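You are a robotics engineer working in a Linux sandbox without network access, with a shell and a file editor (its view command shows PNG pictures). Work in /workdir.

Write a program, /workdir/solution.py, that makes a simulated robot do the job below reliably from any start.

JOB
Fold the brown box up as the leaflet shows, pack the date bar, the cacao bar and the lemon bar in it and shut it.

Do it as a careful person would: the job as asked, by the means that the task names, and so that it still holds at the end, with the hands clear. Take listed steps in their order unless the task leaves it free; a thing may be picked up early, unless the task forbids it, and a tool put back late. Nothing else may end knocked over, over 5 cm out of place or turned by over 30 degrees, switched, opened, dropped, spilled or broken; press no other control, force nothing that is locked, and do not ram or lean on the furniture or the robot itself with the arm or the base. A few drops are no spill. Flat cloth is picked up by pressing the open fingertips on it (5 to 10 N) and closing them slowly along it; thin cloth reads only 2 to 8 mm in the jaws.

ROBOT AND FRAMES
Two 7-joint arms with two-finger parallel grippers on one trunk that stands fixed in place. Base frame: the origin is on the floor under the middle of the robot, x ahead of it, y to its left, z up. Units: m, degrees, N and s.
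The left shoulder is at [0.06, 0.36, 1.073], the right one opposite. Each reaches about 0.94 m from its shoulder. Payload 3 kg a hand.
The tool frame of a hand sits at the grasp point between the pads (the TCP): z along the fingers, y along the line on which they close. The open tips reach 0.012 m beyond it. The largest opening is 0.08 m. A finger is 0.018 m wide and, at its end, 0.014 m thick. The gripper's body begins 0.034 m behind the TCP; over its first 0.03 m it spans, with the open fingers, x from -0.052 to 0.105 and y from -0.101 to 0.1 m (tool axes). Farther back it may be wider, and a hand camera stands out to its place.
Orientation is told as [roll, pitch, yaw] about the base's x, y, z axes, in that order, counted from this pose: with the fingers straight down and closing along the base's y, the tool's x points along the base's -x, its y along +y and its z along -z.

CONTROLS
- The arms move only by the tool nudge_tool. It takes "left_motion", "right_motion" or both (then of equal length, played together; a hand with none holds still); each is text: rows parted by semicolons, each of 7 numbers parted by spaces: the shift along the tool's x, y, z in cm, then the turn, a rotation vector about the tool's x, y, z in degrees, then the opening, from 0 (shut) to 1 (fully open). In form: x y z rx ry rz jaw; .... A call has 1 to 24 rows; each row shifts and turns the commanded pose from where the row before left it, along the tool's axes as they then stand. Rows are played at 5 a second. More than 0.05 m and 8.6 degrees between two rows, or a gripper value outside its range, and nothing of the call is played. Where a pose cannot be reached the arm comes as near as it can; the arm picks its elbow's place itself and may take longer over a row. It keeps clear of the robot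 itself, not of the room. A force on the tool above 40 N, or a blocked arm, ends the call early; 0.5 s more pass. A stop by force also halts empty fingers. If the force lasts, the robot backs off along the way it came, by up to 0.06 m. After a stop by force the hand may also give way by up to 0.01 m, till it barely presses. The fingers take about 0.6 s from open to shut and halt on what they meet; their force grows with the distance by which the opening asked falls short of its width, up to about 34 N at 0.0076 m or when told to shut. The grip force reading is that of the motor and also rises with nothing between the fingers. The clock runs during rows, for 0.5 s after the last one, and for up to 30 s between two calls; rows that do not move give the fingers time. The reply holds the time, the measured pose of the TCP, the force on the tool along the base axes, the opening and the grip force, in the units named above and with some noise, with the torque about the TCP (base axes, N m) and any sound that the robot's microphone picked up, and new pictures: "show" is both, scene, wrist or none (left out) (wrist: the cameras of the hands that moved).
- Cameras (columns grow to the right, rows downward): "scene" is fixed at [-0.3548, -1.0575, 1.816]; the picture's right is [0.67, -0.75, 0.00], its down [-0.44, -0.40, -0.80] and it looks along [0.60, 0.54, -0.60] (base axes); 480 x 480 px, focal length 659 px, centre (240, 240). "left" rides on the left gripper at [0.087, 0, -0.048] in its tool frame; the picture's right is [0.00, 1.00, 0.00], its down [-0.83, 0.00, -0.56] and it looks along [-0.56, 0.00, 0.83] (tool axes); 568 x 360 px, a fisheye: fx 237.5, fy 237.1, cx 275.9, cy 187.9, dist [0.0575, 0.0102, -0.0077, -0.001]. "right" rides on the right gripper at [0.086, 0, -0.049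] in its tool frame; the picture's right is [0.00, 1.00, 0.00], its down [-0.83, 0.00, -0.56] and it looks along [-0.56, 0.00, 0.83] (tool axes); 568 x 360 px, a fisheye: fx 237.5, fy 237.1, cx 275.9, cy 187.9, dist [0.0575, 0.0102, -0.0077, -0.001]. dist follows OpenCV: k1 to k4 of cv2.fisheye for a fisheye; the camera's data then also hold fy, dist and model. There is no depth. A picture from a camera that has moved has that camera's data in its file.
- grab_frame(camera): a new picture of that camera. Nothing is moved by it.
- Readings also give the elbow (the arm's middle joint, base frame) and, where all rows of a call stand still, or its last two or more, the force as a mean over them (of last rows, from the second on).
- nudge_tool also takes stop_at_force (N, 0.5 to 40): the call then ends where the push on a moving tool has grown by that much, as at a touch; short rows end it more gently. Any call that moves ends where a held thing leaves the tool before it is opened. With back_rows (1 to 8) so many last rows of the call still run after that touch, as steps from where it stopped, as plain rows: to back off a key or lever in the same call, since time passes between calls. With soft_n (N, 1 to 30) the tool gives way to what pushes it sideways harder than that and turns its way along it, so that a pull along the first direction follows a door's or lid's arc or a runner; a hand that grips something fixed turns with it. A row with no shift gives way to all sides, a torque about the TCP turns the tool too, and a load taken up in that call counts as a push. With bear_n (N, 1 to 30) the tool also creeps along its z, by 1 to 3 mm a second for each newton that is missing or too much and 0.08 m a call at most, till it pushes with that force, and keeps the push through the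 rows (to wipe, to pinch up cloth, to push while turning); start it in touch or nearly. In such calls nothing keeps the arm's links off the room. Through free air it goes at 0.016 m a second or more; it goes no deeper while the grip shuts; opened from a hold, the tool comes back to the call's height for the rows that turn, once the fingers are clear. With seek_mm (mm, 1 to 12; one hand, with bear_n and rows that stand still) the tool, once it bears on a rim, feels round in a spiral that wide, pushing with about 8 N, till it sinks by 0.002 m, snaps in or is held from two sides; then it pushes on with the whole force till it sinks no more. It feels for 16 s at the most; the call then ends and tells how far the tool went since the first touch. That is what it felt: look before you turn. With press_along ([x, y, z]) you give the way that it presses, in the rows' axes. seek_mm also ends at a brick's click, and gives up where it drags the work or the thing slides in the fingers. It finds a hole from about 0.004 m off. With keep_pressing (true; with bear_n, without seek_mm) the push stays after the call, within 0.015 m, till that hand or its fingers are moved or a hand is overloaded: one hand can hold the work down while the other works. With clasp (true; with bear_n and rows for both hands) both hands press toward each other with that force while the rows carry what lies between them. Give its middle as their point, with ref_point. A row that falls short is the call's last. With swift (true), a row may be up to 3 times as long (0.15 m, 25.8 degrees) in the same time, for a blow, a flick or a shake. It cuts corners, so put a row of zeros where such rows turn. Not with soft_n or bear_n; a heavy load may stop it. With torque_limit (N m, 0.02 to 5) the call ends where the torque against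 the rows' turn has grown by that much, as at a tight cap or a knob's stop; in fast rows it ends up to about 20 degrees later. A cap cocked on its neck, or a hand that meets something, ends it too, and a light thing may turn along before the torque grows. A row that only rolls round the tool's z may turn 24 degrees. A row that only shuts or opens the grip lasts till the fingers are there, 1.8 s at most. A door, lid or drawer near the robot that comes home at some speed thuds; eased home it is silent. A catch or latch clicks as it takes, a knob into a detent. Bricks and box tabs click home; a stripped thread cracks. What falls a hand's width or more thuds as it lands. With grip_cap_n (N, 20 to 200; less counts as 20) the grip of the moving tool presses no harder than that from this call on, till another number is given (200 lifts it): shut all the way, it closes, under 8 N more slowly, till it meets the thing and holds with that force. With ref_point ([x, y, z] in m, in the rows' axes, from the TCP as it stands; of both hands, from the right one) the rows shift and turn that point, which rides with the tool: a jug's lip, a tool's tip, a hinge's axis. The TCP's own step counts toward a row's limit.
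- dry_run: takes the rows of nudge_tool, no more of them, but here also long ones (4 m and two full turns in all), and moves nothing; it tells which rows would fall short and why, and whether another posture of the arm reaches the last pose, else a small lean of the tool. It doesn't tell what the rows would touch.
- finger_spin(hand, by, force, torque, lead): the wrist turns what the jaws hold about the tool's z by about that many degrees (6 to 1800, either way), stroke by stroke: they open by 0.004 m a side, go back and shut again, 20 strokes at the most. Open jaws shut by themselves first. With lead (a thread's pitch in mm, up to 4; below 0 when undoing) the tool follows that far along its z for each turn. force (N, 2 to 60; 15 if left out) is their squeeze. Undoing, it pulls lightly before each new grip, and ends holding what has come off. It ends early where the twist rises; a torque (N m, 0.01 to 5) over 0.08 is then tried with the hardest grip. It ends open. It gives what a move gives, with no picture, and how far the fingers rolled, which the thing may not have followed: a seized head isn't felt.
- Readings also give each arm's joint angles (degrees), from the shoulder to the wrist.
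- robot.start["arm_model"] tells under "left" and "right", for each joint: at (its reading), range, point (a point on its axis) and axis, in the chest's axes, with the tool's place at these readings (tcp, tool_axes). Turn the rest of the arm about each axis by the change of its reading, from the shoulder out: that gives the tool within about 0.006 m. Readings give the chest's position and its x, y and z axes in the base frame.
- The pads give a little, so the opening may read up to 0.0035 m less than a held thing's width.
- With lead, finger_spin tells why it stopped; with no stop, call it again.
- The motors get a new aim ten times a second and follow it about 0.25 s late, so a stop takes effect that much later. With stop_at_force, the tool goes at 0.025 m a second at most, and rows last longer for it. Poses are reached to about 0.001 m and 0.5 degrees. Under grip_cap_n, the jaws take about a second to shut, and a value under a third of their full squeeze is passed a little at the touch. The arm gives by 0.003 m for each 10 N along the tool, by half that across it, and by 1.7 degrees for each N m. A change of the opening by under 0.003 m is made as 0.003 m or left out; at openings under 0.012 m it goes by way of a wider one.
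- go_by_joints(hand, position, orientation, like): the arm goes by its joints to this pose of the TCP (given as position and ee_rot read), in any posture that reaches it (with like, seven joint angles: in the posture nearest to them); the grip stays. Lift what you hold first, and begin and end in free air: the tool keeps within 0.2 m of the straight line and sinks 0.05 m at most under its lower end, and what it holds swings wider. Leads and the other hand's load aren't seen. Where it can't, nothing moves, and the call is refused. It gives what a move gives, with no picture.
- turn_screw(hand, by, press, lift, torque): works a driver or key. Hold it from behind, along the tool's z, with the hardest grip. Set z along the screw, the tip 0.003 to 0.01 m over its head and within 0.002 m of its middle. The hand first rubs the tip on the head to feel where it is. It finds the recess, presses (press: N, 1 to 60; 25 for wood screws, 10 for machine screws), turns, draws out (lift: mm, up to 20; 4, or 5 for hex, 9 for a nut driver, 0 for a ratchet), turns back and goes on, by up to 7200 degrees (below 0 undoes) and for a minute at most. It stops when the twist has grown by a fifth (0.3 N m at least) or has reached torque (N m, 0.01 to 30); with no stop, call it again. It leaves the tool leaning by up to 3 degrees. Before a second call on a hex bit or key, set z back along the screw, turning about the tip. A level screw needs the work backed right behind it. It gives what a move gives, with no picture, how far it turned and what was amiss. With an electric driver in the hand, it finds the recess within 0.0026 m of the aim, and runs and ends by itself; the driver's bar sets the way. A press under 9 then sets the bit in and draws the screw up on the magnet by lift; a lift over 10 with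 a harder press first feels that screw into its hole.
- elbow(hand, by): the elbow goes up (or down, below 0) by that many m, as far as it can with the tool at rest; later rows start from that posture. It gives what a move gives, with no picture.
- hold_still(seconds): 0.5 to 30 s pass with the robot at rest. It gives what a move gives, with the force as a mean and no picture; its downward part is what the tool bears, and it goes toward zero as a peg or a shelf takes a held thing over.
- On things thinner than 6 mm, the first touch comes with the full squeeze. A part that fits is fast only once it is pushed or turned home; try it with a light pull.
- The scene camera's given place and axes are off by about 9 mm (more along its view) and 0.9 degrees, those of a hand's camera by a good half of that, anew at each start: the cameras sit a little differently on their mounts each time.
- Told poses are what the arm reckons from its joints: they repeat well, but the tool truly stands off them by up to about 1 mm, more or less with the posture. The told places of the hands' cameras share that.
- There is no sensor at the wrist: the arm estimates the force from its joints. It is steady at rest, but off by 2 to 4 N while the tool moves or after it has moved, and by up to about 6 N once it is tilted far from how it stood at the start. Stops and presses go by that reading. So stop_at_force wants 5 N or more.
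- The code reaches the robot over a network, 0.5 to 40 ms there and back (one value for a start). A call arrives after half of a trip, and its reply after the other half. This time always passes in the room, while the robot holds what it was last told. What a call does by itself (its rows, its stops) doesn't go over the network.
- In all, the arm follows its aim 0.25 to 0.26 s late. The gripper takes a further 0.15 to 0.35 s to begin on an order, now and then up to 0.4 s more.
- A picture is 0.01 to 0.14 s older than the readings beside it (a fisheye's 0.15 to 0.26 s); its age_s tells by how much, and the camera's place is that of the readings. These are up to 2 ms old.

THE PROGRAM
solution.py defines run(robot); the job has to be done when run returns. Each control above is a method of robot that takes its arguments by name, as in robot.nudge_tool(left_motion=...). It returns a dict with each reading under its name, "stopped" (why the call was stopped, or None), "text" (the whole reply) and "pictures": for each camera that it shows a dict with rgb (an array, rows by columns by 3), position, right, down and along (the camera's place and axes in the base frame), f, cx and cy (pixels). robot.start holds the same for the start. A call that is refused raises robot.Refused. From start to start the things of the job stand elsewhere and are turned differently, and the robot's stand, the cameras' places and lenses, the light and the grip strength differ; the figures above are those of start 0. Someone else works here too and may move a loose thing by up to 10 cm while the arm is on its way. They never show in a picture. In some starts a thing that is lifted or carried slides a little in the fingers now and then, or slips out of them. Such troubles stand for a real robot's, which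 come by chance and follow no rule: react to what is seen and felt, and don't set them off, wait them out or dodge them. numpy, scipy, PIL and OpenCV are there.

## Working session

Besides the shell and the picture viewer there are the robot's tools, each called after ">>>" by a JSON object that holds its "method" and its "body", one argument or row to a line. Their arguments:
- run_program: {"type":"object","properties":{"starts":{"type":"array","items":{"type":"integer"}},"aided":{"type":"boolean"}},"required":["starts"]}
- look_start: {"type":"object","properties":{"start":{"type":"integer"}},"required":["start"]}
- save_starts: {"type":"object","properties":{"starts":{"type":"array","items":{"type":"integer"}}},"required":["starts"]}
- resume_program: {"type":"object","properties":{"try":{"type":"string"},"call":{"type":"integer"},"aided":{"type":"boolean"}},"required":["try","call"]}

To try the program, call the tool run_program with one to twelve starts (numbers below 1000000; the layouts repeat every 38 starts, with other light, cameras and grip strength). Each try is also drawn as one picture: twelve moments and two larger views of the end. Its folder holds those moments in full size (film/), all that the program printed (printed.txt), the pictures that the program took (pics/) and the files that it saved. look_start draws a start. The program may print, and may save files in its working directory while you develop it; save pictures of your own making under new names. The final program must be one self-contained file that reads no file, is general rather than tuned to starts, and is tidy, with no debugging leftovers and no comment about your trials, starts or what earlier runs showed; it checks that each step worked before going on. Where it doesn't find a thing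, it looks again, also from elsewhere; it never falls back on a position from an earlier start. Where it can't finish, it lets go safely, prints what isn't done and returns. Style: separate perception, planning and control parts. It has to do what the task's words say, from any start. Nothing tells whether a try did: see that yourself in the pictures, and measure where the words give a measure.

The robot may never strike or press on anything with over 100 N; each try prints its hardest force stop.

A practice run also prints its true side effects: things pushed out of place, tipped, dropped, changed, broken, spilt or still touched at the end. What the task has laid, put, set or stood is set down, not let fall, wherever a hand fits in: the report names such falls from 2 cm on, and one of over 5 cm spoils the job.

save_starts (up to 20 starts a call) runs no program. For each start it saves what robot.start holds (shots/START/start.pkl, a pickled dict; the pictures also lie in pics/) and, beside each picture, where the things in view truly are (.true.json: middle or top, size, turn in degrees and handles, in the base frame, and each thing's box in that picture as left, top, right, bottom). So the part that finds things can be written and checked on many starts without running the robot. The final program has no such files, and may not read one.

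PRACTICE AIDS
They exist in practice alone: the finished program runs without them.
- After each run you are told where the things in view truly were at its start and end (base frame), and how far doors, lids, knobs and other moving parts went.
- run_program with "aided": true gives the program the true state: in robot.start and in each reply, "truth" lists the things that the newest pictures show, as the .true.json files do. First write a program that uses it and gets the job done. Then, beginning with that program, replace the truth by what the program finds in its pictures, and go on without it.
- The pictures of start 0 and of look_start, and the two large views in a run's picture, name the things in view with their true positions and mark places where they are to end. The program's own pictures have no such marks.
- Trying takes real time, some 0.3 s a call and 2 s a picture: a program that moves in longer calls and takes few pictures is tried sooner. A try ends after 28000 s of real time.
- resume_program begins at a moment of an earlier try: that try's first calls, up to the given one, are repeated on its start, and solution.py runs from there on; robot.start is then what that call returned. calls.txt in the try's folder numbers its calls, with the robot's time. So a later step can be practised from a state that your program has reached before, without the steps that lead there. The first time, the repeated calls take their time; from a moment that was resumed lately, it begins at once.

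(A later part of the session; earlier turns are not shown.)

```bash
cd /workdir; cp dev/final_053.py solution.py; wc -l dev/src/*.py; cat dev/src/e_job.py
```

```text
   71 dev/src/a_base.py
   20 dev/src/b_aid.py
  438 dev/src/b_see.py
  391 dev/src/c_plan.py
  132 dev/src/d_ctrl.py
  476 dev/src/e_job.py
   82 dev/src/z_dev.py
 1610 total
# ------------------------------------------------------------------- the job
ATTEMPTS = 5


class Job:
    """The steps of the leaflet, each of them checked by a look and repeated where it hasn't worked."""

    def __init__(self, robot):
        self.robot = robot
        self.arms = Arms(robot)
        self.scene = Scene()

    def steps(self):
        return [
            ("finding the box and the bars", self.survey),
            ("folding up the first side", self.first_side),
            ("folding up the second side", self.second_side),
            ("turning in the ears", self.ears),
            ("raising the front wall", self.front_wall),
            ("rolling the front wall over the ears", self.roll),
            ("folding the lid's flap and wings", self.flap_and_wings),
            ("raising the back wall", self.back_wall),
            ("packing the bars", self.pack),
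            ("shutting the lid", self.shut),
        ]

    # Getting about

    def travel(self, hand, goal, height=90.0):
        """Go up, across and down to the goal, clear of the box."""
        arms, scene = self.arms, self.scene
        if scene.box is not None:
            height = max(height, np.vstack(plates(scene.box, scene.bends))[:, 2].max() + 35)
        start = arms.aim[hand]
        up = [raised(start, height - start[2])] if start[2] < height - 5 else []
        arms.play({hand: up + [raised(goal, max(0, height - goal[2]))]})
        arms.settle(hand)
        arms.play({hand: [goal] * 2}, 25)

    def aside(self, hand):
        way = self.arms.aim[hand]
        return np.r_[500, lane(self.scene) + (380 if hand == "left" else -340), ALOFT, way[3], 0, 0, way[6]]

    def step_aside(self, hand):
        if np.linalg.norm((self.aside(hand) - self.arms.aim[hand])[:3]) > 10:
            self.safely(self.travel, hand, self.aside(hand), ALOFT)

    def safely(self, action, *arguments):
        """Carry out an action; if it is broken off, get both hands free."""
        try:
            action(*arguments)
        except Halt:
            debug_halt() #dbg
            self.let_go()

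    def let_go(self, hands=HANDS):
        """Raise the hands clear of everything, and bring the arms aside in a plain posture."""
        for hand in hands:
            self.arms.retreat(hand)
        for hand in hands:
            self.arms.unwind(hand, np.r_[self.aside(hand)[:2], 260, 0, 0, 0, 0])
            self.arms.settle(hand)

    # Looking

    def view(self, hand, pose):
        self.safely(self.travel, hand, pose, ALOFT)
        return self.scene.view(hand, self.robot.grab_frame(camera=hand)["pictures"][hand])

    def look(self, outcomes=({},), along=70.0):
        """Look down on the box with the right hand; gives the view."""
        scene = self.scene
        self.let_go([hand for hand in HANDS if self.arms.twisted(hand)])
        self.step_aside("left")
        guess, elsewhere = scene.box, [Place(600, y, 180) for y in (-30, -230, 120)]
        for _ in range(6):
            view = self.view("right", overlook("right", guess.world((0, along)), wrap(guess.yaw, 225, 180)))
            if scene.find_box(view, outcomes):
                debug_look(self) #dbg
                if np.linalg.norm(scene.box.xy - guess.xy) < 40 and abs(wrap(scene.box.yaw - guess.yaw)) < 15:
                    return view
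                guess = scene.box
            elif elsewhere:
                guess = elsewhere.pop(0)
        raise Trouble("the box cannot be found")

    def survey(self):
        scene = self.scene
        view = scene.view("right", self.robot.start["pictures"]["right"])
        elsewhere = [(450, -150), (450, -330), (450, 30), (490, -240)]
        while not (scene.find_blank(view) and self.calibrate()):
            if not elsewhere:
                raise Trouble("the flat box cannot be made out")
            self.step_aside("left")
            view = self.view("right", overlook("right", elsewhere.pop(0), 180, 0, 340))
        self.find_bars()

    def calibrate(self):
        """Look at the flat box from several sides with both hands; tells whether the views agree."""
        centre = self.scene.box.world((0, 60))
        self.step_aside("left")
        right = [self.view("right", overlook("right", centre + (0, y), facing))
                 for y, facing in ((90, 125), (0, 180), (-90, 260))]
        self.step_aside("right")
        near = (590, max(centre[1] + 170, -40))
        left = [self.view("left", overlook("left", near, facing, 8, 320)) for facing in (205, 150)]
        return self.scene.calibrate({"left": left, "right": right})

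    def find_bars(self):
        """Find the loose bars, and chart what else stands on the table."""
        self.step_aside("right")
        names, views = self.scene.loose, []
        for shift in ((0, 0), (0, 130), (-30, -80)):
            views += [self.view("left", pose) for pose in vantages(shift)]
            names = [name for name in names if not self.scene.find_bar(views[-3:], name)]
            if not names:
                self.scene.chart_clutter(views)
                debug_bars(self) #dbg
                return
        raise Trouble("the %s bar cannot be found" % names[0])

    # Moving the box

    def bring(self, name, slack=8.0):
        """Move the box to a station, unless it lies within `slack` of it."""
        scene = self.scene
        goal = station(scene, name)
        debug("GOAL", name, goal) #dbg
        standing = [side for side, wall in SIDES.items() if scene.bends.get(wall + " side", 0) > 50]
        for limit in slack + np.arange(0, 10, 2) + 4 * (not standing):
            box = scene.box
            goal = Place(*goal.xy, wrap(goal.yaw, box.yaw))
            if np.linalg.norm(goal.xy - box.xy) < limit and abs(goal.yaw - box.yaw) < min(limit - 3, 12):
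                return
            self.step_aside("left")
            self.safely(*((self.carry, goal, standing[0]) if standing else (self.drag, goal)))
            self.look()
        raise Trouble("the box cannot be moved")

    def drag(self, goal):
        """Draw the flat box along under two fingertips, first away from the bars."""
        arms, box = self.arms, self.scene.box
        # The fingers slip on the card, so they go a little farther than it has to.
        slip = (goal.xy - box.xy) / 5
        press = waypoint("right", ROOM, (*box.xy - slip / 2, CARD - 6), 180, jaw=80)
        self.travel("right", raised(press, 18))
        arms.play({"right": [press]}, 4); report(self, "pressed")
        end = Place(*goal.xy + slip, goal.yaw)
        path = slide_path(press, box, [Place(box.xy[0], min(box.xy[1], end.xy[1]), box.yaw), end])
        self.scene.box = goal
        arms.play({"right": path}, 8); report(self, "dragged")
        arms.play({"right": [raised(path[-1], 15)]})

    def carry(self, goal, side):
        """Take the box by a side wall and slide it, turning it where it has most room."""
        arms, box = self.arms, self.scene.box
        spin = goal.yaw - box.yaw
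        grip = astride("right", box, side, (0, 10, 20 if self.scene.loose else 36), 0, 56, spin=spin)
        self.travel("right", raised(grip, 45))
        self.grip_wall("right", [grip] * 2 + [with_jaw(grip, 0)] * 4)
        path = slide_path(with_jaw(grip, 0), box, [Place(*np.minimum(box.xy, goal.xy), box.yaw + spin / 2), goal])
        self.scene.box = goal
        arms.play({"right": path}, carrying=True); report(self, "carried")
        free = with_jaw(path[-1], 50)
        arms.play({"right": [free] * 4 + [raised(free, 45)]}, 25)

    def grip_wall(self, hand, path):
        self.arms.play({hand: path}, 20); report(self, "gripped")
        if not self.arms.holds(hand, 1.2, 8):
            raise Halt("the wall is not in the jaws")

    def hold_wall(self, hand, side, end):
        """Hold the box by a side wall near one end."""
        box = self.scene.box
        grip = side_grip(hand, box, side, end)
        self.travel(hand, side_grip(hand, box, side, end, up=65))
        self.grip_wall(hand, [grip] * 2 + [with_jaw(grip, 0)] * 4)

    def release_wall(self, hand, side, end, lean=18.0, jaw=50.0):
        above = side_grip(hand, self.scene.box, side, end, lean, jaw, 70)
        self.arms.play({hand: [with_jaw(self.arms.aim[hand], jaw)] * 3 + [above]}, 25)

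    # Folding

    def achieve(self, name, outcomes, action, *arguments, along=70.0):
        """Repeat an action at a station till the first of the outcomes is seen from that far along the box."""
        for _ in range(ATTEMPTS):
            self.bring(name)
            self.safely(action, *arguments)
            self.look(outcomes, along)
            if self.scene.shows(outcomes[0]):
                return
            self.let_go()
        raise Trouble("the card does not stay folded")

    def fold(self, worker, path, hold):
        """One hand holds the box down while the other takes a panel round."""
        arms, holder = self.arms, other(worker)
        enter, lift, over, leave = path
        goals = {worker: raised(enter[0], 10), holder: raised(hold, PRESS + 12)}
        for hand in ("right", "left"):
            self.travel(hand, goals[hand])
        arms.play({worker: enter, holder: ease_down(hold)}, 7); report(self, "entered")
        arms.play({worker: lift}, 10); report(self, "lifted")
        arms.play({worker: over}, 12); report(self, "over", worker)
        arms.play({worker: leave}, 25)
        arms.play({holder: [raised(hold, PRESS + 12)]})

    def first_side(self):
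        side = near_side(self.scene.box)[0]

        def action():
            box, outward = self.scene.box, 90 - 90 * side
            path = fold_path("left", box, (side * SIDE_X, near_side(box)[1]), outward, SIDE_L, 139, 28)
            self.fold("left", path, hold_down("right", box, (-40 * side, 55 * side), outward + 115, 15))

        self.achieve("side", outcomes_of(SIDES[side] + " side", 68, 30, 0), action)

    def second_side(self):
        side = -1 if "right side" in self.scene.bends else 1

        def action():
            box, worker = self.scene.box, SIDES[side]
            path = fold_path(worker, box, (side * SIDE_X, -46), 90 - 90 * side, SIDE_L, 139, 26)
            self.fold(worker, path, hold_down(other(worker), box, (-40 * side, 35), 90 + 90 * side, 6))

        self.achieve("front", outcomes_of(SIDES[side] + " side", 68, 30, 0), action)

    def ears(self):
        def action(side, end):
            arms, worker, holder = self.arms, SIDES[side], SIDES[-side]
            enter, sweep, pinch, leave = ear_path(worker, self.scene.box, side, end)
            if worker == "right":
                self.travel(worker, enter[0])
            self.hold_wall(holder, -side, -end)
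            if worker == "left":
                self.travel(worker, enter[0])
            arms.play({worker: enter[1:]}, 20)
            arms.play({worker: sweep}, 10); report(self, "swept", "left")
            arms.play({worker: pinch}); report(self, "pinched", "left")
            arms.play({worker: leave}, 15)
            self.release_wall(holder, -side, -end)

        for side, end in ((1, -1), (-1, 1), (1, 1), (-1, -1)):
            self.achieve("front", outcomes_of(ear_name(side, end), 92, 40, 0), action, side, end)

    def front_wall(self):
        def action():
            arms, length = self.arms, WALL_L + TOP_L + INNER_L
            enter, lift, over, leave = fold_path("left", self.scene.box, (-10, -WALL_Y), -90, length, 86, 30, -20)
            self.hold_wall("right", 1, 1)
            self.travel("left", raised(enter[0], 10))
            arms.play({"left": enter, "right": [raised(arms.aim["right"], -2)]}, 7); report(self, "entered", "left")
            arms.play({"left": lift}, 10); report(self, "lifted", "left")
            arms.play({"left": over}, 12); report(self, "over", "left")
            arms.play({"left": leave}, 25)
            self.release_wall("right", 1, 1)

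        self.achieve("front", outcomes_of("front wall", 38, 0), action)

    def roll(self):
        def shape(front, top, inner, sides):
            return {"front wall": front, "wall top": top, "inner wall": inner, "right side": sides, "left side": sides}

        outcomes = [shape(89, 87, 92, 89.5), shape(52, 49, 2, 68), shape(40, 25, 0, 68), shape(38, 0, 0, 68)]
        self.achieve("roll", outcomes, self.roll_over)

    def roll_over(self):
        """The left hand brings the wall over the ears while the right one sets the sides upright in turn."""
        arms, box = self.arms, self.scene.box
        enter, lift, over, down, pinch = roll_path(box, self.scene.fitted["wall top"] > 35)
        self.hold_wall("right", 1, 1)
        arms.play({"right": [side_grip("right", box, 1, 1, 0, 0, 17)]}, 3, 4); report(self, "upright", "left")
        self.travel("left", enter)
        arms.play({"left": lift}, 12); report(self, "lifted", "left")
        arms.play({"left": over[:-1]}, 10); report(self, "over", "left")
        behind = (0, 45, 10)
        for side, lean in ((-1, 22), (1, 6)):
            self.release_wall("right", -side, 1, 0, 30); report(self, "freed", "left")
            above, grip = (side_grip("right", box, side, 1, lean, 56, up) for up in (65, 20))
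            arms.play({"right": [shifted(arms.aim["right"], box, behind), shifted(above, box, behind), above]})
            self.grip_wall("right", [grip] + [with_jaw(grip, 0)] * 4)
            arms.play({"right": [side_grip("right", box, side, 1, 0, 0, 18)]}, 3, 4); report(self, "upright", "left")
            if side < 0:
                arms.play({"left": over[-1:]}, 5); report(self, "over", "left")
        self.release_wall("right", 1, 1, 0, 30); report(self, "freed", "left")
        arms.play({"right": [shifted(arms.aim["right"], box, behind), self.aside("right")]}, 30)
        arms.play({"left": down}, 5); report(self, "down", "left")
        self.lock_tabs(pinch)

    def lock_tabs(self, pinch):
        """Pinch the double wall and press it down till both tabs have clicked."""
        arms = self.arms
        free, seat = with_jaw(pinch, 30), waypoint("left", self.scene.box, (0, -WALL_Y + 4, 48), 0)
        arms.clicks = 0
        for attempt in range(3):
            if attempt:
                arms.play({"left": [raised(free, 55)] * 4 + [free]}, 10)
            arms.play({"left": [with_jaw(pinch, 22)] * 3 + [pinch] * 6}, grip_cap_n=20); report(self, "pinched", "left")
            arms.play({"left": [raised(pinch, -16 - attempt)] * 3}, 3); report(self, "sunk", "left")
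            arms.play({"left": [pinch] + [free] * 3 + [raised(free, 55)]}, 20, grip_cap_n=200); report(self, "open", "left")
            arms.play({"left": [raised(seat, 14)] * 4 + [raised(seat, 3)]}, 20)
            arms.play({"left": [raised(seat, -15)] * 3}, 3); report(self, "seat", "left")
            arms.play({"left": [raised(seat, 14)]}, 10)
            if arms.clicks >= 2:
                return

    def flap_and_wings(self):
        def flap():
            box = self.scene.box
            path = fold_path("left", box, (30, FLAP_Y), 90, FLAP_L, 125, 26, -14)
            self.fold("left", path, hold_down("right", box, (-30, 153), 270, 12, -18))

        def wing(side):
            box, worker = self.scene.box, SIDES[-side]
            path = fold_path(worker, box, (side * WING_X, 214), 90 - 90 * side, WING_L, 180, 25)
            self.fold(worker, path, hold_down(other(worker), box, (-28 * side, 160), 90 + 90 * side, 20))

        self.achieve("lid", outcomes_of("flap", 64, 0), flap, along=210)
        for side, name in SIDES.items():
            self.achieve("lid", outcomes_of(name + " wing", 89, 45, 0), wing, side)

    def back_wall(self):
        def action():
            box = self.scene.box
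            enter, lift, leave = back_path(box, 45, -1.5)
            self.fold("right", (enter, lift[:6], lift[6:], leave), hold_down("left", box, (20, -35), 270, 0))

        self.achieve("pack", outcomes_of("back wall", 30, 0), action)

    # Packing

    def pack(self):
        """The first two bars go to the sides, which leaves room for the fingers around the third."""
        scene = self.scene
        self.find_bars()
        for side in (1, -1, 0):
            for _ in range(6):
                x = berth(scene, scene.loose[0])
                if x is not None and (x * side > 46 if side else abs(x) < 16):
                    del scene.loose[0]
                    break
                self.step_aside("right")
                self.safely(self.shove if x is not None and x * side > 22 else self.fetch, side)
                if not scene.find_bar([self.look()], scene.loose[0]):
                    self.find_bars()
                debug_bars(self) #dbg
            else:
                raise Trouble("the %s bar does not go in" % scene.loose[0])

    def fetch(self, side):
        """Take a bar and set it down in the box, toward one side or in the middle."""
        arms = self.arms
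        grasp, *carry = self.approach()
        jaw = arms.least_order("left", BAR_SHUT)
        arms.play({"left": [raised(grasp, 24)]}, 25)
        arms.lower("left", grasp, 3)
        arms.play({"left": [grasp] + [with_jaw(grasp, jaw)] * 5}); report(self, "picked")
        if not arms.holds("left", BAR_SHUT - 1, BAR_W + 4):
            raise Halt("the bar is not in the jaws")
        box = self.scene.box
        carry = [with_jaw(way, jaw) for way in carry]
        over = in_box(box, 28 * side, jaw, BAR_LIFTS[1] - CARD - 0.5)
        porch = np.r_[carry[-1][:3], over[3:]]
        try:
            arms.play({"left": carry + [porch, np.r_[porch[:2], over[2:]], over]}, 20, carrying=True); report(self, "over")
            arms.lower("left", in_box(box, 28 * side, jaw), 8)
        except Halt:
            self.put_back(porch, grasp[2])
            raise
        free = with_jaw(arms.aim["left"], 40)
        arms.play({"left": [free] * 5 + [raised(free, 25), raised(free, 55)]}, 15); report(self, "placed")
        if side:
            self.shove(side)

    def put_back(self, porch, height):
        """Set a bar that is still held down in front of the box."""
        arms = self.arms
        if arms.holds("left", BAR_SHUT - 1, BAR_W + 4):
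            up = np.r_[arms.aim["left"][:2], height + BAR_LIFTS[1], arms.aim["left"][3:]]
            arms.play({"left": [up, np.r_[porch[:2], up[2:]]]}, 20)
            arms.lower("left", np.r_[porch[:2], height, up[3:]], 0)

    def approach(self):
        """Come to hover over a bar that a close look has confirmed; gives the path that takes it to the box."""
        scene, arms = self.scene, self.arms
        confirmed = None
        for _ in range(10):
            name, pick, pull = next_move(scene)
            scene.loose.sort(key=lambda key: key != name)
            if pull:
                self.pull_clear(name, *pull)
                confirmed = None
                continue
            hover = raised(pick[0], 105)
            if confirmed == name and np.abs(hover - arms.aim["left"]).max() < 10:
                arms.play({"left": [hover]})
                return pick
            confirmed = name if scene.find_bar([self.view("left", hover)], name) else None
            debug_bars(self) #dbg
            if not confirmed:
                self.find_bars()
        raise Trouble("the %s bar cannot be grasped" % scene.loose[0])

    def pull_clear(self, name, start, shift):
        """Draw a bar by its top out of a place where the hand doesn't fit around it."""
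        arms, bars = self.arms, self.scene.bars
        end, bars[name] = shifted(start, ROOM, shift), Place(*bars[name].xy + shift[:2], bars[name].yaw)
        debug("PULL", name, start.round(), bars[name]) #dbg
        self.travel("left", raised(start, 40), ALOFT)
        arms.lower("left", raised(start, 5), 0)
        arms.play({"left": [start] * 2}, 3); report(self, "pressed")
        arms.play({"left": [end]}, 8); report(self, "pulled")
        arms.play({"left": [raised(end, 15)]})

    def shove(self, side):
        """Push the bar on that side of the box toward the wall with shut fingers."""
        arms, box = self.arms, self.scene.box
        above = in_box(box, -10 * side, 0, 55)
        self.travel("left", above, 0)
        arms.play({"left": [above] * 2 + [in_box(box, -10 * side, 0, 22)]}, 20)
        arms.lower("left", in_box(box, -10 * side, 0), 3)
        arms.play({"left": [in_box(box, 22 * side, 0)] * 2}, 6); report(self, "shoved")
        arms.play({"left": [in_box(box, 14 * side, 0), in_box(box, 14 * side, 0, 55)]}, 15)

    # Shutting

    def shut(self):
        def shape(back, lid, flap):
            return {"back wall": back, "lid": lid, "flap": flap}

        outcomes = [shape(87, 94, 84), shape(85, 84, 75), shape(80, 70, 64)]
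        outcomes += [shape(back, lid, 64) for lid in (50, 25, 0) for back in (32, 47)]
        for _ in range(ATTEMPTS):
            self.bring("pack", 50)
            self.safely(self.close_lid)
            self.look(outcomes, 150)
            if self.scene.shows(outcomes[0]):
                return
        raise Trouble("the lid does not stay shut")

    def close_lid(self):
        """The right hand brings the lid down while the left one tucks its flap in."""
        arms, box = self.arms, self.scene.box
        enter, lift, lower = lid_path(box, self.scene.fitted["back wall"])
        hold = on_front(box)
        self.travel("right", enter[0])
        self.travel("left", raised(hold, PRESS + 12))
        arms.play({"left": ease_down(hold), "right": enter[1:]}, 10); report(self, "entered", "right")
        arms.play({"right": lift}, 12); report(self, "lifted", "right")
        ready = at_flap(box, 22, 20, 24)
        arms.play({"left": [raised(hold, 10), shifted(hold, box, (0, -40, 45)), shifted(ready, box, (0, -20, 5))]}, 15)
        arms.play({"right": lower}, 6); report(self, "lowered", "right")
        arms.play({"left": [ready] + [at_flap(box, 23, bend) for bend in (40, 55, 70)]}, 8); report(self, "met", "right")
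        arms.play({"left": [at_flap(box, 22, bend) for bend in (80, 92, 106, 120)]}, 8); report(self, "tucked", "right")
        stages = ((19, 120, 20), (16, 120, 20), (13, 115, 19), (10, 100, 13))
        arms.play({"right": [over_lid(box, gape, 3.5) for gape, _, _ in stages],
                   "left": [at_flap(box, *stage) for stage in stages]}); report(self, "in", "right")
        arms.play({"left": [shifted(arms.aim["left"], box, by) for by in ((0, -14, 3), (0, -60, 25))]}, 15); report(self, "away", "right")
        for gape, push in ((5, 3), (2, 4), (0, 5)):
            arms.play({"right": [over_lid(box, gape, push)]}, 3); report(self, "pressed", "right")
        free = shifted(over_lid(box, 0), box, (0, 4, 8))
        arms.play({"right": [over_lid(box, 0), free, raised(free, 60)]}, 8); report(self, "done", "right")


def run(robot):
    job = Job(robot)
    steps = job.steps()
    for done, (_, step) in enumerate(steps):
        try:
            step()
        except Exception as trouble:
            print("Stopped: %s. Not done: %s." % (trouble, "; ".join(what for what, _ in steps[done:])))
            job.let_go()
            return
    job.step_aside("right")
```

```bash
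cd /workdir; cat dev/src/d_ctrl.py; cat dev/src/a_base.py; cat dev/src/z_dev.py; cat dev/loc.py; ls
```

```text
# ------------------------------------------------------------------- control
class Arms:
    """Plays waypoints and keeps track of the commanded poses."""

    def __init__(self, robot):
        self.robot = robot
        self.reply = robot.start
        self.postures = {hand: robot.start[hand + "_joint angles"] for hand in HANDS}
        self.aim = {hand: self.measured(hand) for hand in HANDS}
        self.strayed = set()
        self.clicks = 0

    def measured(self, hand):
        axes = Rotation.from_euler("xyz", self.reply[hand + "_ee_rot"], degrees=True).as_matrix()
        swing = np.cross([0, 0, 1], axes[:, 2])
        swing *= np.degrees(np.arccos(min(1.0, axes[2, 2]))) / max(np.linalg.norm(swing), 1e-9)
        twist = turn(-swing) @ axes
        yaw = wrap(np.degrees(np.arctan2(twist[1, 0], twist[0, 0])), YAW_MIDDLE[hand])
        position = np.array(self.reply[hand + "_position"]) * 1000 - [0, 0, TABLE_Z]
        return np.array([*position, yaw, *swing[:2], min(80.0, self.opening(hand))])

    def opening(self, hand):
        return self.reply[hand + "_opening"] * 1000

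    def holds(self, hand, thinnest, thickest):
        return thinnest < self.opening(hand) < thickest and self.reply[hand + "_grip_force"] > 1.5

    def twisted(self, hand):
        """Whether the arm has drifted into a posture with its shoulder turned over."""
        return abs(self.reply[hand + "_joint angles"][2]) > 70

    def settle(self, hand):
        """Count on from where the hand truly is."""
        self.aim[hand] = with_jaw(self.measured(hand), self.aim[hand][6])

    def play(self, paths, step=40.0, spin=8.0, carrying=False, **options):
        """Move each hand through its waypoints, all starting together."""
        rows = {hand: subdivide(self.aim[hand], path, step, spin) for hand, path in paths.items()}
        count = max(map(len, rows.values()))
        rows = {hand: ways + ways[-1:] * (count - len(ways)) for hand, ways in rows.items()}
        for first in range(0, count, 24):
            text = self.nudge({hand: ways[first:first + 24] for hand, ways in rows.items()}, options)
            if self.reply["stopped"]:
                if carrying or "held thing" not in text:
                    raise Halt(self.reply["stopped"])
                # Card that gives in the jaws is reported as lost, so the rest is still played.
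                done = min(first + int(re.search(r"stopped in row (\d+)", text)[1]), count - 1)
                self.play({hand: ways[done:] for hand, ways in rows.items()}, step, spin, **options)
                return
        if self.strayed & set(paths):
            raise Halt("a pose is out of reach")

    def nudge(self, rows, options):
        motions = {hand + "_motion": ";".join(map(self.row, [self.aim[hand]] + ways, ways))
                   for hand, ways in rows.items()}
        try:
            self.reply = self.robot.nudge_tool(**motions, **options)
        except self.robot.Refused as refusal:
            raise Halt(str(refusal)) from refusal
        debug_reply(self) #dbg
        text = self.reply["text"]
        self.clicks += text.count("click")
        for hand, ways in rows.items():
            self.aim[hand] = ways[-1]
            if self.reply["stopped"]:
                self.settle(hand)
            miss = self.measured(hand) - self.aim[hand]
            self.strayed.discard(hand)
            if hand + " hand out of reach" in text and max(np.linalg.norm(miss[:3]), 2 * np.linalg.norm(miss[3:6])) > 8:
                self.strayed.add(hand)
        return text

    @staticmethod
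    def row(start, goal):
        axes = attitude(start)
        spin = Rotation.from_matrix(axes.T @ attitude(goal)).as_rotvec(degrees=True)
        return " ".join("%.4f" % v for v in (*(axes.T @ (goal - start)[:3] / 10), *spin, goal[6] / 80))

    def lower(self, hand, goal, slack):
        """Come down gently; a touch within `slack` of the goal counts as there."""
        try:
            self.play({hand: [goal]}, 10, stop_at_force=8)
        except Halt:
            if hand in self.strayed or self.aim[hand][2] > goal[2] + slack:
                raise

    def least_order(self, hand, opening):
        """The least opening to ask for that sets the jaws, which go in whole steps, where this one does.

        Asked for nearly the width that they hold, they may shut with their full force. The hand has to be empty.
        """
        way = self.aim[hand]

        def reached(order):
            self.play({hand: [with_jaw(way, order)] * 3})
            reading = self.opening(hand)
            self.play({hand: [way] * 3})
            return reading

        step = reached(opening)
        for less in (0.5, 0.25, 0.125):
            if reached(opening - less) > step - 0.5:
                opening -= less
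        debug("JAW", step, opening) #dbg
        return opening

    def retreat(self, hand):
        """Open what is held and draw back along the fingers, whatever they meet."""
        start = self.aim[hand]
        if self.holds(hand, 1.2, 80):
            start = with_jaw(start, min(80, self.opening(hand) + 12))
        back = shifted(start, ROOM, -np.clip(110 - start[2], 0, 70) * attitude(start)[:, 2])
        for path in ([start] * 5, [back], [raised(back, max(0, 250 - back[2]))]):
            try:
                self.play({hand: path}, 20, grip_cap_n=200)
            except Halt:
                continue

    def unwind(self, hand, goal):
        """Go by the joints to a pose in free air, in a posture like the first one."""
        orientation = Rotation.from_matrix(attitude(goal) @ DOWN).as_euler("xyz", degrees=True)
        position = (goal[:3] + [0, 0, TABLE_Z]) / 1000
        try:
            self.reply = self.robot.go_by_joints(hand=hand, position=position.tolist(),
                                                 orientation=orientation.tolist(), like=list(self.postures[hand]))
        except self.robot.Refused:
            debug("UNWIND REFUSED", hand) #dbg
            return
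        debug("UNWOUND", hand, self.reply[hand + "_joint angles"]) #dbg
        self.strayed.discard(hand)


"""Fold a roll-end mailer box, pack three bars in it and shut it."""
import re
from itertools import islice, product

import cv2
import numpy as np
from scipy.spatial.transform import Rotation

# Lengths are in mm and angles in degrees throughout; heights count from the table top.
# Box frame: origin under the middle of the base, +y toward the lid, +x toward the right side.
HANDS = ("left", "right")
TABLE_Z = 740.0
DOWN = np.diag([-1.0, 1.0, -1.0])
CARD = 3.0
SIDE_X, SIDE_L = 81.5, 43.5
EAR_Y = 68.3
WALL_Y, WALL_L, TOP_L, INNER_L = 71.5, 43.5, 6.5, 40.5
BACK_L, LID_L = 43.1, 132.8
WING_X, WING_L = 77.0, 36.0
FLAP_Y, FLAP_L = 247.4, 35.6
SIDES = {1: "right", -1: "left"}
BAR_W, BAR_L, BAR_H, WRAPPER_L = 34.0, 95.0, 19.0, 55.0
BAR_NAMES = ("date", "cacao", "lemon")


class Trouble(Exception):
    """A step that cannot be carried out."""


class Halt(Trouble):
    """A motion that had to be broken off."""


def unit(angle):
    return np.array([np.cos(np.radians(angle)), np.sin(np.radians(angle))])


def wrap(angle, centre=0.0, period=360.0):
    return (angle - centre + period / 2) % period - period / 2 + centre


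def turn(vector):
    return Rotation.from_rotvec(vector, degrees=True).as_matrix()


def other(hand):
    return "left" if hand == "right" else "right"


class Place:
    """A pose on the table."""

    def __init__(self, x, y, yaw):
        self.xy = np.array([x, y], float)
        self.yaw = float(yaw)
        self.axes = turn([0, 0, yaw])

    def world(self, points):
        points = np.asarray(points, float)
        n = points.shape[-1]
        return points @ self.axes[:n, :n].T + np.append(self.xy, 0)[:n]

    def local(self, points):
        points = np.asarray(points, float)
        n = points.shape[-1]
        return (points - np.append(self.xy, 0)[:n]) @ self.axes[:n, :n]


ROOM = Place(0, 0, 0)




FIRST, LAST = 0, 99
STATE = None
VERB = 1
import pickle, base64, sys, time
TRUTH = {}; NOTES = []
Place.__repr__ = lambda self: "(%.1f, %.1f, %.1f deg)" % (*self.xy, self.yaw)
def local(robot): return type(robot).__name__ == 'Sim'
import builtins
LOG = None
def print(*a): builtins.print(*a, file=LOG or sys.stdout, flush=True)
def debug(*a): NOTES.append(' '.join(str(x) for x in a))
def flush():
    if NOTES and VERB: print('      .', ' ; '.join(NOTES)[:900])
    NOTES.clear()
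def debug_halt(): print('  > HALT', sys.exc_info()[1])
def take(T):
    for k in [k for k in TRUTH if k.startswith('brown box ')]: del TRUTH[k]
    for t in T: TRUTH[t['name']] = t
def true_place(n):
    b = TRUTH.get(n)
    return b and Place(b['centre'][0] * 1000, b['centre'][1] * 1000, b['yaw'])
def short(k): return ''.join(w[0] for w in k.replace('lid ', '').split())
def debug_reply(arms):
    if LOG: JOINTS.write('%.1f %s\n' % (arms.reply['t'], ' '.join('%g' % v for k in ('_joint angles', '_contact_force') for h in HANDS for v in arms.reply[h + k]))); JOINTS.flush()
    for ln in arms.reply['text'].split('\n'):
        if not ln.startswith(('stops so far', 't:', 'left_', 'right_', 'chest', 'left joints', 'right joints')): print('  >', ln[:200])
def debug_look(job):
    s = job.scene; t = true_place('brown box'); out = '    LOOK t %.0f %s' % (job.arms.reply['t'], s.box)
    if t: out += ' err(%.1f %.1f %.1f)' % (*(s.box.xy - t.xy), wrap(s.box.yaw - t.yaw))
    for k, v in s.bends.items():
        n = TRUTH.get('brown box ' + {'flap': 'lid flap'}.get(k, k.replace('wing', 'lid wing')))
        if abs(s.fitted[k] - v) > 4 or n and abs(n['now'] - v) > 4: out += ' %s=%.0f/%.0f/%s' % (short(k), v, s.fitted[k], n and round(n['now']))
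    print(out); flush()
def debug_bars(job):
    out = '    BARS'
    for n, b in job.scene.bars.items():
        t = true_place(n + ' bar'); out += ' %s%s' % (n[0], b)
        if t: out += 'e(%.1f %.1f %.0f)' % (*(b.xy - t.xy), wrap(b.yaw - t.yaw, 0, 180))
    print(out); flush()
def report(job, tag, cam=None):
    a = job.arms; out = '%-9s t %.1f' % (tag, a.reply['t'])
    for h in HANDS:
        e = a.measured(h) - a.aim[h]; f = a.reply[h + '_contact_force']
        out += ' | %s e(%.1f %.1f %.1f) F(%.1f %.1f %.1f) w%.1f g%.0f' % (h[0], *e[:3], *f, a.opening(h), a.reply[h + '_grip_force']) + (' q' + ','.join('%.0f' % v for v in a.reply[h + '_joint angles']) if VERB > 1 else '')
    if VERB: print(out)
    if local(a.robot): a.robot.note(tag)
    if cam and VERB > 2:
        T = a.robot.truth() if local(a.robot) else a.robot.grab_frame(camera=cam).get('truth', [])
        b = true_place('brown box') if take(T) is None else 0
        print('    SEE', b, ' '.join('%s=%.0f' % (short(t['name'][10:]), t['now']) for t in T if abs(t.get('now', 0)) > 1))
class Tap:
    def __init__(self, robot): self.r = robot; self.calls = 0
    def __getattr__(self, k):
        f = getattr(self.r, k)
        if k in ('start', 'Refused') or not callable(f): return f
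        def call(*a, **kw):
            self.calls += 1; r = f(*a, **kw)
            if k == 'grab_frame': take(r.get('truth', []))
            return r
        return call
def run(robot):
    global LOG, JOINTS
    if not local(robot): LOG = open('log.txt', 'w'); JOINTS = open('joints.txt', 'w')
    job = Job(robot); job.robot = Tap(robot); take(robot.start.get('truth', []))
    state = robot.saved if local(robot) else STATE and pickle.loads(base64.b64decode(STATE))
    def pack():
        s = dict(job.scene.__dict__); s.pop('chart'); s['clutter'] = None
        s['box'] = s['box'] and (*s['box'].xy, s['box'].yaw); s['bars'] = {n: (*b.xy, b.yaw) for n, b in s['bars'].items()}
        return pickle.loads(pickle.dumps((job.arms.aim, job.arms.postures, s)))
    if state:
        job.arms.aim, job.arms.postures, s = state; s['box'] = s['box'] and Place(*s['box']); s['bars'] = {n: Place(*b) for n, b in s['bars'].items()}; job.scene.__dict__.update(s)
    for k, (what, step) in enumerate(job.steps() + [('end', lambda: job.step_aside('right'))]):
        if FIRST <= k <= LAST + 1:
            if local(robot): robot.stage(k, what, pack())
            else: pickle.dump(pack(), open('state_%d.pkl' % k, 'wb'))
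            if k > LAST: break
            print('==', k, what, 't', job.arms.reply['t'])
            try: step()
            except Trouble as e: flush(); print('TROUBLE', e); builtins.print('TROUBLE', k, e); job.let_go(); return
            flush()
import sys,time,os,re,base64; sys.path.insert(0,'/workdir/dev'); from sim import *
import types
def parts(*fs): return ''.join(open('/workdir/dev/src/%s.py'%f).read() for f in fs)
MAIN=('a_base','b_see','c_plan','d_ctrl','e_job')
def source(first=0,last=99,verb=1,state=None):
    s=parts(*MAIN,'z_dev').replace('FIRST, LAST = 0, 99','FIRST, LAST = %d, %d'%(first,last)).replace('VERB = 1','VERB = %d'%verb)
    if state: s=s.replace('STATE = None','STATE = %r'%base64.b64encode(open(state+'/state_%d.pkl'%first,'rb').read()))
    return s
def final(): return re.sub(r'; report\(self.*\)\n','\n',re.sub(r'.*#dbg\n','',parts(*MAIN)))
if __name__=='__main__':
    if sys.argv[1]=='final': open('/workdir/solution.py','w').write(final()); sys.exit()
    if sys.argv[1]=='build': open('/workdir/solution.py','w').write(source(*map(int,sys.argv[2:5]),*sys.argv[5:])); sys.exit()
    start,first,last=map(int,sys.argv[1:4]); kw=eval('dict(%s)'%(sys.argv[4] if len(sys.argv)>4 else ''))
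    sol=types.ModuleType('sol'); sys.modules['sol']=sol; exec(compile(source(first,last,kw.pop('verb',1)),'sol','exec'),sol.__dict__)
    if 'patch' in kw: exec(kw.pop('patch'),sol.__dict__)
    t=time.time()
    if first: s=pickle.load(open(f'/tmp/snap_{start}_{first}.pkl','rb')); s.P.update(kw); s.calls=0
    else: s=Sim(start,**{'edge':.527,**kw})
    try: sol.run(s)
    finally:
        print('sim t %.0f real %.0f'%(s.d.time,time.time()-t),{sol.short(k):round(float(v)) for k,v in s.angles().items()}); pickle.dump((s.P,s.hist),open('/tmp/last.pkl','wb'))
dev
pics
runs
shots
solution.py
start0
```

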